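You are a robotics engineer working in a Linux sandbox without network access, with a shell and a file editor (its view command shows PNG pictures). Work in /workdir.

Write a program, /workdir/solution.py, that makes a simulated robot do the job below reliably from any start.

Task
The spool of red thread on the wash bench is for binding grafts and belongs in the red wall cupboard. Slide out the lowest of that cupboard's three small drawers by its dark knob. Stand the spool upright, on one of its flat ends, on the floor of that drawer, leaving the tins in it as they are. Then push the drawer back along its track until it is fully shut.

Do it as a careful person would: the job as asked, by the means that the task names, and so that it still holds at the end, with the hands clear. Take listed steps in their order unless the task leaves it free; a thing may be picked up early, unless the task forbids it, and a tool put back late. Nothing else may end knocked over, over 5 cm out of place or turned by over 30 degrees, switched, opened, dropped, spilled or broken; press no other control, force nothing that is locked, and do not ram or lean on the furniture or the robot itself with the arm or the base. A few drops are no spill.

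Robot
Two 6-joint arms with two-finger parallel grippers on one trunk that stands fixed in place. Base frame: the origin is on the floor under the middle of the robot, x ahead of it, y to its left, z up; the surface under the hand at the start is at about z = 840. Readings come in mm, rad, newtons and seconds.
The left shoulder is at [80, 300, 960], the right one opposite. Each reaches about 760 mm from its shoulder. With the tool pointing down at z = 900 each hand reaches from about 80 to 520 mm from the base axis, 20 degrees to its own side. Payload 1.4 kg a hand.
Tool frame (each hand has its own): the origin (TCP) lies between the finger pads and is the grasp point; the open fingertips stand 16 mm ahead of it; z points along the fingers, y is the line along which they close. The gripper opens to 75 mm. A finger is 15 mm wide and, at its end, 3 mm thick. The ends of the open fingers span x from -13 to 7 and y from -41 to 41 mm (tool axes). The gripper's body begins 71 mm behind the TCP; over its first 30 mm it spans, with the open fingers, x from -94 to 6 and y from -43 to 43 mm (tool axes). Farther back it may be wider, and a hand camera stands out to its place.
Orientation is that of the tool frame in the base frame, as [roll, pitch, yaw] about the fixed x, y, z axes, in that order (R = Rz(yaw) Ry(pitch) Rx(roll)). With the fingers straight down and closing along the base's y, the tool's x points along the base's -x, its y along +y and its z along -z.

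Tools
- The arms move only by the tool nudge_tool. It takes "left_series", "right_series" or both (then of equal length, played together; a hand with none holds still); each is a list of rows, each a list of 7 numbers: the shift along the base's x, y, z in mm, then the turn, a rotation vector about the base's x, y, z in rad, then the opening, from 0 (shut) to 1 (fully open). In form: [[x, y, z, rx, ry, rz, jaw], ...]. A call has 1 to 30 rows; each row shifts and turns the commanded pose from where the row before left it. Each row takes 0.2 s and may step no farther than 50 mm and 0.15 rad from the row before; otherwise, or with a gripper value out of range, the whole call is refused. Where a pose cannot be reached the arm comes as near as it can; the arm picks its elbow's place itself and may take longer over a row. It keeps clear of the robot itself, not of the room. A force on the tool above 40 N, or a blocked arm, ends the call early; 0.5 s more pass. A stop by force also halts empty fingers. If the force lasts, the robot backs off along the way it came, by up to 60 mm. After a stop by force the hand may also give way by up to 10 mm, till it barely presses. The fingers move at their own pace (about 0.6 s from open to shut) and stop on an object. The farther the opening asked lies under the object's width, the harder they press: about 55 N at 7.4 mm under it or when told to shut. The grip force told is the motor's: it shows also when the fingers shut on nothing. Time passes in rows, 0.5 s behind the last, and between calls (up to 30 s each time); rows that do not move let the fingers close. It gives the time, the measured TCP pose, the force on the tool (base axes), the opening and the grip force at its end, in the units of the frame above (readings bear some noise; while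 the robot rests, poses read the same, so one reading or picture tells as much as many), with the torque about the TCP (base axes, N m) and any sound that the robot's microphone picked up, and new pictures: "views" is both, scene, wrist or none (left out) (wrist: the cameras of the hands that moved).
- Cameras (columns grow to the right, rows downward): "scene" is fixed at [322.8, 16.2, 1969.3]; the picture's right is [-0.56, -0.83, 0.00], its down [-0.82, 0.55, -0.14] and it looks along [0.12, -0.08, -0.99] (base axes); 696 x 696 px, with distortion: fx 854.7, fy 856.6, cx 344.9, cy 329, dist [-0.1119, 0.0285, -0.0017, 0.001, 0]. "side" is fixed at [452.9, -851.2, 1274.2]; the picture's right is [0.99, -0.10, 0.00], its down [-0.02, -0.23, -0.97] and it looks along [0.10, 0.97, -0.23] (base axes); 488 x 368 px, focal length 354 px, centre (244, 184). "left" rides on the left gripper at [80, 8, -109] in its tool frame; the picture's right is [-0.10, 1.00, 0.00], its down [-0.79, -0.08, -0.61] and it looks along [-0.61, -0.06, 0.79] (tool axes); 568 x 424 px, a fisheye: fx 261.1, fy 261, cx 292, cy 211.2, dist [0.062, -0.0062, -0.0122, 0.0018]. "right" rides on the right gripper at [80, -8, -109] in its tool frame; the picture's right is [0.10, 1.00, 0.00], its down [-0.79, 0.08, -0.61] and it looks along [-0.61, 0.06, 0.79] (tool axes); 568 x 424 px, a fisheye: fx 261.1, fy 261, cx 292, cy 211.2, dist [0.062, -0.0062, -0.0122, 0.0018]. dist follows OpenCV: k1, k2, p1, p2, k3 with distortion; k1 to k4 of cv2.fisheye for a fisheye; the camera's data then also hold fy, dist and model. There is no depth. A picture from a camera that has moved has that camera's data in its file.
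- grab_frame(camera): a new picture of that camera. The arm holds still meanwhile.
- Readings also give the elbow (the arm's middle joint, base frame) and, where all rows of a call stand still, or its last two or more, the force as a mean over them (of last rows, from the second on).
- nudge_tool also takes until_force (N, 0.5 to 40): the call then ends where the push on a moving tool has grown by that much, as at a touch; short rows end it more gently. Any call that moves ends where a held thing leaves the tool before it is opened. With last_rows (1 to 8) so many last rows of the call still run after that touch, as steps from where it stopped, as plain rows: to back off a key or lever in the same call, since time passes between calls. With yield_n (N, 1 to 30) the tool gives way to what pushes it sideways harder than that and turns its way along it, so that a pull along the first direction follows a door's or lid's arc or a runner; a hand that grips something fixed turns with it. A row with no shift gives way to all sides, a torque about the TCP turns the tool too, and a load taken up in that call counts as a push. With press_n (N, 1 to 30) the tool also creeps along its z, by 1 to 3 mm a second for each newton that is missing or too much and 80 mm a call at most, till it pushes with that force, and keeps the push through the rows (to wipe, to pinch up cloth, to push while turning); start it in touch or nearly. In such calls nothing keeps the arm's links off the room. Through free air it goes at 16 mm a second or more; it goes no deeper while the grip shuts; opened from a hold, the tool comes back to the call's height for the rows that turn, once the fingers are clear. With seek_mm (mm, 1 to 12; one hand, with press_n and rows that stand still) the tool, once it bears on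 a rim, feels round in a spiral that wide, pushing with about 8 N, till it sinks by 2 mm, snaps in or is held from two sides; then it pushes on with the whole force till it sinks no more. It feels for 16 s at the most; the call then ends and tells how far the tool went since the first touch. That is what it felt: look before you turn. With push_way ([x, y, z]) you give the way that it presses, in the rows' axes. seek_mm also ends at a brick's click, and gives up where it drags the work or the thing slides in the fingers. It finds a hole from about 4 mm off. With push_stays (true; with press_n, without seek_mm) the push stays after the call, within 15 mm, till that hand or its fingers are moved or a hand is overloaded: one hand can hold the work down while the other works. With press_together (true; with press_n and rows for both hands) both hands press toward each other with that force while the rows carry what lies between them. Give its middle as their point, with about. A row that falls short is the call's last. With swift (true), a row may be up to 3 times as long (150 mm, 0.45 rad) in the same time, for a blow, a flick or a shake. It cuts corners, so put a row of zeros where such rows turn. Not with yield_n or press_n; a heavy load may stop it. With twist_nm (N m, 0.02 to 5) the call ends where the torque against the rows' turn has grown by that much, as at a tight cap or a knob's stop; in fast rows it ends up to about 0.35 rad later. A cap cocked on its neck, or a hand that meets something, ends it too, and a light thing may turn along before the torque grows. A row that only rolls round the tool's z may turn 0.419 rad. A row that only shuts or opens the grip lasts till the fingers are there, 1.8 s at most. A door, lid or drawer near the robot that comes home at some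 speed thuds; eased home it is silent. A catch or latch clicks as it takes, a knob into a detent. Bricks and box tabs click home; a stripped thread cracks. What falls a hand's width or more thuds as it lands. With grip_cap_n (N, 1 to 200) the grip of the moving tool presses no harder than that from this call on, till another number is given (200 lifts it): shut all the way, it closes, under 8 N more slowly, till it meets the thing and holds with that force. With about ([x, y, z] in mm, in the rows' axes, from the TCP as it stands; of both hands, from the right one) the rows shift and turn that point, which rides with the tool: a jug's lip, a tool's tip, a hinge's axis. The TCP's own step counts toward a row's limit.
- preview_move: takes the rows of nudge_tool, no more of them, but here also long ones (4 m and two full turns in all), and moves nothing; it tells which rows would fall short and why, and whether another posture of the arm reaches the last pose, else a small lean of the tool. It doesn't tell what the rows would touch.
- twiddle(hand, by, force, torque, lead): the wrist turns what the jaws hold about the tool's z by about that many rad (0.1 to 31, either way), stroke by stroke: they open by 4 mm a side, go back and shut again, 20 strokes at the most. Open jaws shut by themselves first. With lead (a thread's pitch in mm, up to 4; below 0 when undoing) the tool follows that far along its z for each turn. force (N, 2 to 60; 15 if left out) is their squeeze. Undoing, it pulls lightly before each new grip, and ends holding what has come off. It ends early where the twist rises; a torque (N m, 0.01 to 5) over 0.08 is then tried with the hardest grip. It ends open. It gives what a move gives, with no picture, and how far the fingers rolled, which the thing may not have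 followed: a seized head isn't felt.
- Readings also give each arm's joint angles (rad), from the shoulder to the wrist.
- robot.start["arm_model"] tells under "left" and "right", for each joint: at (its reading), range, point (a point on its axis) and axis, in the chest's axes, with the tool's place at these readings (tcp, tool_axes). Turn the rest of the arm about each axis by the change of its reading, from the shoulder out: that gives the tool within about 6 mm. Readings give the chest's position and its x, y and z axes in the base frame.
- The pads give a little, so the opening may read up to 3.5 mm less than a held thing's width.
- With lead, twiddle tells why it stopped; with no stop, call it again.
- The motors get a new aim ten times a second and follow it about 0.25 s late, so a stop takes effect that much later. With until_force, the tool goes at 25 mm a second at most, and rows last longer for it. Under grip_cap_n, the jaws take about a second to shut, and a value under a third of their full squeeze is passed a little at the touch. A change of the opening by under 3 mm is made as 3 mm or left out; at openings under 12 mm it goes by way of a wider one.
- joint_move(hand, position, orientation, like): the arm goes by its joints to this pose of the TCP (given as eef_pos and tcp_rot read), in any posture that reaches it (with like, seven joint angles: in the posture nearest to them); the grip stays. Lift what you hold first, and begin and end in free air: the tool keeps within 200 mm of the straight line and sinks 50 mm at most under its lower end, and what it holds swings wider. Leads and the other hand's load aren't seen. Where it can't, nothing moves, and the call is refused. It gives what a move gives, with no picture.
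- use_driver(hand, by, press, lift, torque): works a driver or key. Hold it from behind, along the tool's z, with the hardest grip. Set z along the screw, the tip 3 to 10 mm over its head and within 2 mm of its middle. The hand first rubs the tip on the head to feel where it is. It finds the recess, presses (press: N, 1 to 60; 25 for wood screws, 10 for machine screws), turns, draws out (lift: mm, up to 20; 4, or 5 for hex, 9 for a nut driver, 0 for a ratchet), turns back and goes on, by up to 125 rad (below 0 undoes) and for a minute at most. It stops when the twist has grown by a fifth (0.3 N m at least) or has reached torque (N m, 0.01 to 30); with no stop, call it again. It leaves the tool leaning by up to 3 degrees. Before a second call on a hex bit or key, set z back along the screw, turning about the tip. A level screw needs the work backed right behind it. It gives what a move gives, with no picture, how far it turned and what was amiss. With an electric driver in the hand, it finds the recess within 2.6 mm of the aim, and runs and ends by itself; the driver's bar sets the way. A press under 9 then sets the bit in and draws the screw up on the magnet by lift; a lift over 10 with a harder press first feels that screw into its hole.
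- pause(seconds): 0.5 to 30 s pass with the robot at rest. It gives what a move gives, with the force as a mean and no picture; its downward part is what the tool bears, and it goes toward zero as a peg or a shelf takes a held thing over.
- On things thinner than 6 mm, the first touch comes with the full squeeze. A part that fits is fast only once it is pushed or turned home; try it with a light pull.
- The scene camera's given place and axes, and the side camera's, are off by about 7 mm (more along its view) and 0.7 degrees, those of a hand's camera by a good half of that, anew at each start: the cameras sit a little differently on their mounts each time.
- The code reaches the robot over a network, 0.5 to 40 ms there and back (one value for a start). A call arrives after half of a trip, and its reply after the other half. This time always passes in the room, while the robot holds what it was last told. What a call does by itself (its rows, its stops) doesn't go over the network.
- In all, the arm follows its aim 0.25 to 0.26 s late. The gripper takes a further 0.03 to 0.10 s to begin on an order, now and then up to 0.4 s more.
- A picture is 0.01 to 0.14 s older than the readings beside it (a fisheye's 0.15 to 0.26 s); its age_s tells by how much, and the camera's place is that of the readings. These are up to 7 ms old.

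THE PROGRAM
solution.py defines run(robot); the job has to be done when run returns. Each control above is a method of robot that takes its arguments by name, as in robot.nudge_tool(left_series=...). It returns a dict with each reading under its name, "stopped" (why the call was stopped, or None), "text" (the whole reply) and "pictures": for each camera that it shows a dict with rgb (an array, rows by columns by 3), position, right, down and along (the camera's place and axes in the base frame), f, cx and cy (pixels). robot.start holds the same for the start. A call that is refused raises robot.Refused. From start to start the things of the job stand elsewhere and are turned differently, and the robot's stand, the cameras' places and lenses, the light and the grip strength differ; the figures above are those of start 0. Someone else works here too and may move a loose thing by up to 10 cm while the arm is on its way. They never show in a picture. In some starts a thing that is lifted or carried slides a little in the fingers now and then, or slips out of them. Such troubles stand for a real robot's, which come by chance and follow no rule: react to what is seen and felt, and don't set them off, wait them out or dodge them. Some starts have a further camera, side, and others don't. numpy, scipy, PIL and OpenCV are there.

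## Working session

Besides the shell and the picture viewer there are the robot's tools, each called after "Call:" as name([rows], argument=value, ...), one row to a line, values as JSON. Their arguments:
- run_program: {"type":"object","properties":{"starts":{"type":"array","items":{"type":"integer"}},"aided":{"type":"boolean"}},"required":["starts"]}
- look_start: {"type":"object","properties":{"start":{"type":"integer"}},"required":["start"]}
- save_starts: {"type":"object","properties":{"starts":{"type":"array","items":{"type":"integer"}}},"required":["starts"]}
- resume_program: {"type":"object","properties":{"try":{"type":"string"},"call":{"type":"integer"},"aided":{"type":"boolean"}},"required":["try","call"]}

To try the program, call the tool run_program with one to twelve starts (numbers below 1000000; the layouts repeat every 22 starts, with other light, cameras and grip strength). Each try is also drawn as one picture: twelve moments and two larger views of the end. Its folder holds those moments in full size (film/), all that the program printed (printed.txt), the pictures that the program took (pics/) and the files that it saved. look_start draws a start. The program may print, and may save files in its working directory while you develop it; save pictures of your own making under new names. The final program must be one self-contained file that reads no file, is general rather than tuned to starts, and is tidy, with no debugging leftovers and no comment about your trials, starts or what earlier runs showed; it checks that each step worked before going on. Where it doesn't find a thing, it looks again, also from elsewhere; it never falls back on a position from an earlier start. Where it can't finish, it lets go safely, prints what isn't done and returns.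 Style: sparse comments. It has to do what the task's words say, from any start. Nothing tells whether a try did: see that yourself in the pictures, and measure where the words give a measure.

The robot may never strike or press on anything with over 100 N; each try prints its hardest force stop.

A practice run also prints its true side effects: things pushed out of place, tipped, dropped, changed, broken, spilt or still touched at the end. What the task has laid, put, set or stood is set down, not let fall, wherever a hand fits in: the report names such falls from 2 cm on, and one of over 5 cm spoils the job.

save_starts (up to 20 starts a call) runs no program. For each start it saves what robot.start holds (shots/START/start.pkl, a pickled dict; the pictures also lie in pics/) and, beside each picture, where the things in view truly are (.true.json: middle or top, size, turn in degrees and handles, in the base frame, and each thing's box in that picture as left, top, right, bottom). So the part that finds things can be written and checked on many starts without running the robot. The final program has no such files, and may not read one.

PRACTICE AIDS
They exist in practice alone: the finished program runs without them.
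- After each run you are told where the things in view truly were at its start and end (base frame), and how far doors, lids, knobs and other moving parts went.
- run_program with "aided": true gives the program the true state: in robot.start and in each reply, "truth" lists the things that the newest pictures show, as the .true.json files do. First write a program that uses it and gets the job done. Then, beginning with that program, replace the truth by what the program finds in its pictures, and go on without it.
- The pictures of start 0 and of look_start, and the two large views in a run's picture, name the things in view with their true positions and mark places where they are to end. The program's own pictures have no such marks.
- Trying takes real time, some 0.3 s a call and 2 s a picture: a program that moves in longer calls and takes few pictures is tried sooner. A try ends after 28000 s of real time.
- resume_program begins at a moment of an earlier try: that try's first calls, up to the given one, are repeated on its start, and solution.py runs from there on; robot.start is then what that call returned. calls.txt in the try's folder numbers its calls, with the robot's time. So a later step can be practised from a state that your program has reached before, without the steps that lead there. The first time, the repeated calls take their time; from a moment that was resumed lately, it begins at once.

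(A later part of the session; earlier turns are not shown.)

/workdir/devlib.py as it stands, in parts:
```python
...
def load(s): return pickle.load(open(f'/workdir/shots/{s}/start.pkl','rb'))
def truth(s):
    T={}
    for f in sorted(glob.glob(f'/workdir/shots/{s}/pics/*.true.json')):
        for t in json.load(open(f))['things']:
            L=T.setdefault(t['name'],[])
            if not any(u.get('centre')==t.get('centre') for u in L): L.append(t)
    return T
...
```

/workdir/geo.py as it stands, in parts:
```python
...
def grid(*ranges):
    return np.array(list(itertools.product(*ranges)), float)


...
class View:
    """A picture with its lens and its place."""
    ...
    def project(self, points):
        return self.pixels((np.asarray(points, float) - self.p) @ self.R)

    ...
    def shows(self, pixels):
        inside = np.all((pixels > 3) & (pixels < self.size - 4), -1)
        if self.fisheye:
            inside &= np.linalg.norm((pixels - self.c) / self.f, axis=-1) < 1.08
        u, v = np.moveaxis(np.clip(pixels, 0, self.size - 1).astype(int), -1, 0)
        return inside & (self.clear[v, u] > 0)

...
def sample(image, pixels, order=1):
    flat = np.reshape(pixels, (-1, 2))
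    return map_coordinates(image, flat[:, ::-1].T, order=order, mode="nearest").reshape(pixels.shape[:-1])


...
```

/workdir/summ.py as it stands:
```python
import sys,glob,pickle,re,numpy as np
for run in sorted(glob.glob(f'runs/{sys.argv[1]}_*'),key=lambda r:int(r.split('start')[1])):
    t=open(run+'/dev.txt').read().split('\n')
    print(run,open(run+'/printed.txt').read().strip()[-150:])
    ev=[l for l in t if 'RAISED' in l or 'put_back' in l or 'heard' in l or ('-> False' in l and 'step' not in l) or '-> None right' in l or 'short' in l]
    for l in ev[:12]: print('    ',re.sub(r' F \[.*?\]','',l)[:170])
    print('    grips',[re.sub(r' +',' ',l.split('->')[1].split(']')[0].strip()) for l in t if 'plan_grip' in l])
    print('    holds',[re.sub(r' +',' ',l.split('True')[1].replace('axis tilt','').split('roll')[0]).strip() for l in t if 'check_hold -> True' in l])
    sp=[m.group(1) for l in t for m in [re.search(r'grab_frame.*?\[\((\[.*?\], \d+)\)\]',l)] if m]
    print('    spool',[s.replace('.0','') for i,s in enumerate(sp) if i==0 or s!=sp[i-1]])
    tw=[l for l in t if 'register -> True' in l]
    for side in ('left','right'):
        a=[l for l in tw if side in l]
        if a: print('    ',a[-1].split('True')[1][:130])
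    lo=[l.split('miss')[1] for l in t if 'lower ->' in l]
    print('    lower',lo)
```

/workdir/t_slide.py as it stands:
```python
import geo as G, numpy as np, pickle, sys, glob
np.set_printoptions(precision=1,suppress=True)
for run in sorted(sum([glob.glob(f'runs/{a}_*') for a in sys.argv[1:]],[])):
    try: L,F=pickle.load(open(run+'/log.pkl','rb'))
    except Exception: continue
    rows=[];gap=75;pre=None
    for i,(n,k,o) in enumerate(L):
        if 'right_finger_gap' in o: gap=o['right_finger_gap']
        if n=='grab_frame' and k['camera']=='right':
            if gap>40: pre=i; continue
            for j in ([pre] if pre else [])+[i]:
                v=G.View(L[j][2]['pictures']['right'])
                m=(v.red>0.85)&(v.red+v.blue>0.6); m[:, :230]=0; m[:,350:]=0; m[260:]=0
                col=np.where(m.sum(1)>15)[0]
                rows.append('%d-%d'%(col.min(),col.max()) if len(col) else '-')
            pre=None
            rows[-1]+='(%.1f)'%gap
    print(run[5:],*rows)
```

```bash
cd /workdir; cp solution.py old/good3.py; python3 summ.py 020 | grep -v "left bias\|right bias\|lower\|thud'" | sed 's/Done: the spool.*/ok/' | cut -c1-200; python3 t_slide.py 020 | tail -14
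```

```text
runs/020_start13 ok
    grips ['(R(h2 t56 r0), [[ -6. -0.2 26.3', '(R(h-14 t61 r0), [[ -3.5 0.9 21.4']
    holds ['[16.3 -0.4 15.2] 61.1', '[16.2 -0.3 15.3] 61.3', '[16.4 -0.3 15.4] 61.9', '[16.3 -0.6 14.7] 61.4']
    spool ['[779, -279, 862], 0', '[743, -295, 912], 1', '[486, -123, 1286], 25', '[505, -123, 1274], 24', '[535, -124, 1257], 11', '[567, -124, 1161], 0', '[725, -124, 1161], 0']
runs/020_start19 ok
     61 close_in -> False 
    grips ['(R(h0 t55 r0), [[ -4.2 0. 24.1', '(R(h10 t59 r0), [[ 0.2 0. 17.1', '(R(h10 t59 r0), [[ 0.2 0. 17.1']
    holds ['[13. 0.2 7.2] 59.8', '[12.8 0.2 7.1] 58.6', '[13.1 0.2 6.7] 58.9', '[11.8 0.4 9. ] 61.9']
    spool ['[760, -250, 862], 0', '[732, -328, 862], 0', '[702, -328, 916], 1', '[537, -65, 1297], 31', '[548, -73, 1281], 26', '[584, -81, 1251], 20', '[606, -80, 1161], 0', '[764, -80, 1161], 0']
runs/020_start35 ok
    grips ['(R(h-14 t62 r0), [[ -7.1 1.8 25.6', '(R(h-14 t62 r0), [[ -7.1 1.8 25.6']
    holds ['[19. 0.3 17.7] 61.5', '[19. 0.2 17.8] 61.8', '[19. 0.4 18.1] 62.1', '[19. 0.4 17.4] 61.5']
    spool ['[779, -279, 862], 0', '[743, -296, 925], 0', '[485, -124, 1287], 24', '[511, -122, 1272], 24', '[544, -121, 1254], 14', '[561, -125, 1161], 0', '[719, -125, 1161], 0']
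runs/020_start39 ok
    grips ['(R(h0 t53 r0), [[ 1. 0. 17.', '(R(h0 t52 r0), [[ 1.2 0. 17.', '(R(h-18 t59 r0), [[ 0.2 -0.1 17.1']
    holds ['[15.6 -0.1 4.5] 57.7', '[15.3 -0. 5.2] 58.6', '[15.3 0.1 5.3] 58.4', '[15.2 0.3 5.7] 59.2']
    spool ['[750, -241, 862], 0', '[724, -265, 917], 1', '[529, -75, 1295], 30', '[548, -73, 1277], 27', '[591, -74, 1252], 24', '[608, -77, 1161], 0', '[766, -77, 1161], 0']
runs/020_start41 ok
    grips ['(R(h4 t55 r0), [[ -4.2 -0.3 24.1', '(R(h0 t54 r0), [[ -2.4 0. 21.8']
    holds ['[13.9 0.2 17.4] 54.5', '[13.7 0.3 17.3] 54.8', '[13.6 0.5 17.2] 54.2', '[13.7 0.3 17. ] 54.2']
    spool ['[760, -250, 862], 0', '[731, -267, 915], 1', '[553, -71, 1298], 35', '[558, -74, 1281], 31', '[594, -81, 1258], 26', '[620, -81, 1161], 0', '[778, -81, 1161], 0']
runs/020_start57 ok
    grips ['(R(h-12 t62 r0), [[ -7.1 1.5 25.6', '(R(h-12 t62 r0), [[ -7.1 1.5 25.6']
    holds ['[20.2 -0.4 15.7] 62.3', '[20. -0.6 15.9] 62.0', '[20.1 -0.3 15.8] 62.4', '[20. -0.6 15.5] 62.1']
    spool ['[779, -279, 862], 0', '[741, -294, 914], 1', '[486, -117, 1285], 24', '[508, -122, 1274], 24', '[543, -123, 1255], 14', '[561, -125, 1161], 0', '[719, -125, 1161], 0']
runs/020_start63 ok
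    grips ['(R(h2 t55 r0), [[ -4.2 -0.1 24.1', '(R(h0 t54 r0), [[ -2.4 0. 21.8']
    holds ['[15.5 0. 13.8] 54.1', '[15.2 0.1 13.9] 53.7', '[15.3 0.1 13.7] 53.6', '[15.4 0.1 13.7] 53.7']
    spool ['[760, -250, 862], 0', '[727, -268, 919], 1', '[548, -67, 1297], 35', '[555, -74, 1279], 31', '[592, -78, 1257], 27', '[621, -78, 1161], 0', '[779, -78, 1161], 0']
runs/020_start79 ok
    grips ['(R(h-12 t62 r0), [[ -5.4 1.2 23.5', '(R(h-14 t62 r0), [[ -7.1 1.8 25.6']
    holds ['[19.9 -0.7 17.2] 62.5', '[19.7 -0.6 17.7] 62.7', '[19.7 -0.6 17.6] 62.2', '[19.9 -0.6 17.4] 62.9']
    spool ['[779, -279, 862], 0', '[742, -296, 915], 1', '[487, -127, 1286], 24', '[508, -123, 1274], 24', '[539, -124, 1257], 14', '[564, -126, 1161], 0', '[723, -126, 1161], 0']
runs/020_start101 ok
    grips ['(R(h-14 t62 r0), [[ -7.1 1.8 25.6', '(R(h-14 t62 r0), [[ -7.1 1.8 25.6']
    holds ['[20.6 -0.2 17.5] 61.9', '[20.2 -0.1 18.2] 61.6', '[19.8 -0.2 19. ] 61.5', '[19.8 0.1 18.8] 61.3']
    spool ['[779, -279, 862], 0', '[741, -296, 911], 0', '[488, -120, 1285], 24', '[513, -121, 1271], 24', '[538, -122, 1253], 13', '[560, -125, 1161], 0', '[719, -125, 1161], 0']
runs/020_start111 ok
    grips ['(R(h0 t59 r0), [[ 0.2 0. 17.1', '(R(h0 t59 r0), [[ 0.2 0. 17.1']
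    holds ['[18.5 0.9 5.2] 60.5', '[18.3 0.7 5.6] 60.4', '[18.4 0.8 5.4] 60.5', '[18.3 0.8 5.3] 60.3']
    spool ['[658, -311, 862], 0', '[623, -310, 913], 0', '[468, -75, 1286], 27', '[497, -71, 1274], 26', '[535, -72, 1252], 17', '[557, -73, 1161], 0', '[715, -73, 1161], 0']
runs/020_start222 ok
    grips ['(R(h22 t59 r0), [[ 0.2 0.1 17.1', '(R(h22 t59 r0), [[ 0.2 0.1 17.1']
    holds ['[17.4 -0.1 5.5] 59.9', '[17.5 -0.2 5.1] 58.6', '[17.5 -0.3 5.1] 58.8', '[17.5 -0.4 5. ] 58.5']
    spool ['[645, -303, 862], 0', '[614, -321, 919], 1', '[459, -75, 1289], 28', '[498, -70, 1274], 26', '[542, -72, 1256], 20', '[560, -74, 1161], 0', '[718, -74, 1161], 0']
runs/020_start333 ok
    grips ['(R(h6 t52 r0), [[ 1.2 0.1 17.', '(R(h8 t52 r0), [[ 1.1 0.2 17.']
    holds ['[16. 0.1 7.7] 52.3', '[15.6 0. 8.2] 52.2', '[15.9 0.2 8.3] 53.4', '[16. 0.3 8.3] 53.1']
    spool ['[590, -206, 862], 0', '[554, -236, 917], 0', '[459, -73, 1287], 34', '[500, -73, 1275], 33', '[540, -73, 1256], 26', '[563, -73, 1161], 0', '[721, -73, 1161], 0']
020_start101 112-183 111-182(30.1) 112-183(29.8) 112-183(29.5) 112-182(29.4)
020_start111 128-207 128-207(30.3) 128-208(30.3) 128-221(30.3) 128-207(30.3)
020_start13 135-203 133-202(30.3) 133-202(30.3) 133-202(30.3) 133-202(30.3)
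020_start19 155-224 155-224(29.3) 155-224(29.3) 146-224(29.3) 155-224(29.3)
020_start222 140-211 136-209(30.4) 118-209(30.1) 136-221(30.1) 136-209(30.1)
020_start333 139-211 139-212(29.3) 139-212(29.3) 139-212(29.3) 139-212(29.3)
020_start35 120-192 123-196(30.0) 123-196(30.0) 123-196(30.0) 123-196(30.0)
020_start39 124-197 127-201(29.2) 127-201(29.2) 127-201(29.2) 127-201(29.2)
020_start41 124-191 124-192(29.8) 108-193(29.8) 125-193(29.8) 125-193(29.8)
020_start57 119-187 120-188(30.0) 119-189(29.8) 120-188(29.8) 120-188(29.8)
020_start63 135-199 135-200(30.1) 111-200(29.9) 135-200(29.9) 135-200(29.9)
020_start79 121-189 121-190(30.0) 121-190(30.0) 122-190(30.0) 122-190(30.0)
```

```bash
cd /workdir && python3 - <<'E'
import glob,re,numpy as np
rows=[]
for f in glob.glob('runs/01[345]_*/dev.txt')+glob.glob('runs/020_*/dev.txt'):
    L=[l for l in open(f) if 'spot_spool -> [' in l]
    if not L: continue
    g=lambda l:[float(x) for x in re.findall(r'-?\d+\.?\d*',l.split('->')[1].split('mount')[0])]
    a,b=g(L[0]),g(L[-1]); rows.append([b[0],a[5],a[7],b[5],b[6],b[7]])
rows=np.array(sorted(rows)); np.set_printoptions(precision=1,suppress=True,linewidth=200)
for lo,hi in ((400,560),(560,640),(640,720),(720,800)):
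    r=rows[(rows[:,0]>=lo)&(rows[:,0]<hi)]; print(lo,len(r),'overlook z,pitch | grip z,roll,pitch  mean',r[:,1:].mean(0),'sd',r[:,1:].std(0),'min',r[:,1:].min(0),'max',r[:,1:].max(0))
E
cat > t_plant.py <<'E'
from geo import *
from devlib import *
np.set_printoptions(precision=0, suppress=True, linewidth=200)
for s in range(22):
    st=load(s); T=truth(s); K=np.array(T['grafting drawer'][0]['handles'][0])-[5.5,0,0]
    v=View(st['pictures']['scene'])
    P=grid(np.arange(400,850,6),np.arange(K[1]-600,K[1]-200,6),(840+170,)); at=v.project(P)
    seen=v.shows(at); red,blue=sample(v.red,at),sample(v.blue,at)
    ref=np.median(red[seen]); g=seen&(red<ref-0.55)&(blue<-0.2+np.median(blue[seen])+0.4)
    Q=P[g][:,:2]-(K[:2]+[118,-491]); d=np.linalg.norm(Q,axis=1)
    print(s,g.sum(),'far>100:',(d>100).sum(),'>130:',(d>130).sum(),Q.min(0) if len(Q) else '',Q.max(0) if len(Q) else '',round(ref,2))
E
python3 t_plant.py
```

```text
400 5 overlook z,pitch | grip z,roll,pitch  mean [ 2.2  0.4 -0.3 -2.7  0.8] sd [2.8 1.1 4.2 2.3 1. ] min [-3.4 -0.5 -8.4 -5.6  0.2] max [4.2 2.6 3.8 0.1 2.8]
560 11 overlook z,pitch | grip z,roll,pitch  mean [ 4.  -0.1  1.8  0.1  0.6] sd [5.5 2.  8.1 0.8 2.1] min [ -6.1  -3.4 -12.9  -1.4  -3.2] max [14.8  3.1 17.8  1.4  4. ]
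640 14 overlook z,pitch | grip z,roll,pitch  mean [-3.   2.  -7.3 -0.9  2.1] sd [5.5 2.  8.1 2.1 2.1] min [-13.1  -1.7 -21.6  -3.3  -0.9] max [5.6 5.4 5.5 2.6 5.2]
720 13 overlook z,pitch | grip z,roll,pitch  mean [ -7.6   3.7 -17.4   0.5   4.4] sd [ 7.5  2.3 13.2  0.9  3. ] min [-20.2   1.4 -38.6  -2.1   1.4] max [-1.4  7.4 -5.   2.2  9.4]
0 2 far>100: 0 >130: 0 [-76.  41.] [-70.  47.] 0.32
1 319 far>100: 0 >130: 0 [-64. -79.] [38. 71.] 0.31
2 399 far>100: 3 >130: 0 [-82. -79.] [62. 89.] 0.3
3 148 far>100: 0 >130: 0 [-64. -67.] [-4. 77.] 0.27
4 276 far>100: 0 >130: 0 [-70. -55.] [20. 95.] 0.3
5 20 far>100: 0 >130: 0 [-76.  59.] [-16.  83.] 0.38
6 0 far>100: 0 >130: 0   0.34
7 230 far>100: 0 >130: 0 [-82.  -7.] [62. 71.] 0.24
8 108 far>100: 5 >130: 0 [-82.  47.] [44. 89.] 0.31
9 145 far>100: 0 >130: 0 [-76. -13.] [14. 83.] 0.31
10 147 far>100: 0 >130: 0 [-66.  -7.] [24. 95.] 0.36
11 405 far>100: 14 >130: 0 [-90. -67.] [ 66. 101.] 0.29
12 71 far>100: 2 >130: 0 [-82.  23.] [-4. 89.] 0.3
13 347 far>100: 0 >130: 0 [-70. -67.] [68. 83.] 0.34
14 399 far>100: 23 >130: 0 [-70. -61.] [ 68. 113.] 0.33
15 219 far>100: 0 >130: 0 [-82.   5.] [68. 83.] 0.31
16 108 far>100: 0 >130: 0 [-64.  41.] [62. 89.] 0.32
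17 306 far>100: 0 >130: 0 [-78. -61.] [60. 77.] 0.29
18 36 far>100: 0 >130: 0 [-66. -73.] [-48.  47.] 0.4
19 171 far>100: 5 >130: 0 [-90.  17.] [54. 83.] 0.28
20 61 far>100: 0 >130: 0 [-64. -19.] [ 2. 47.] 0.3
21 405 far>100: 0 >130: 0 [-76. -91.] [62. 83.] 0.36
```

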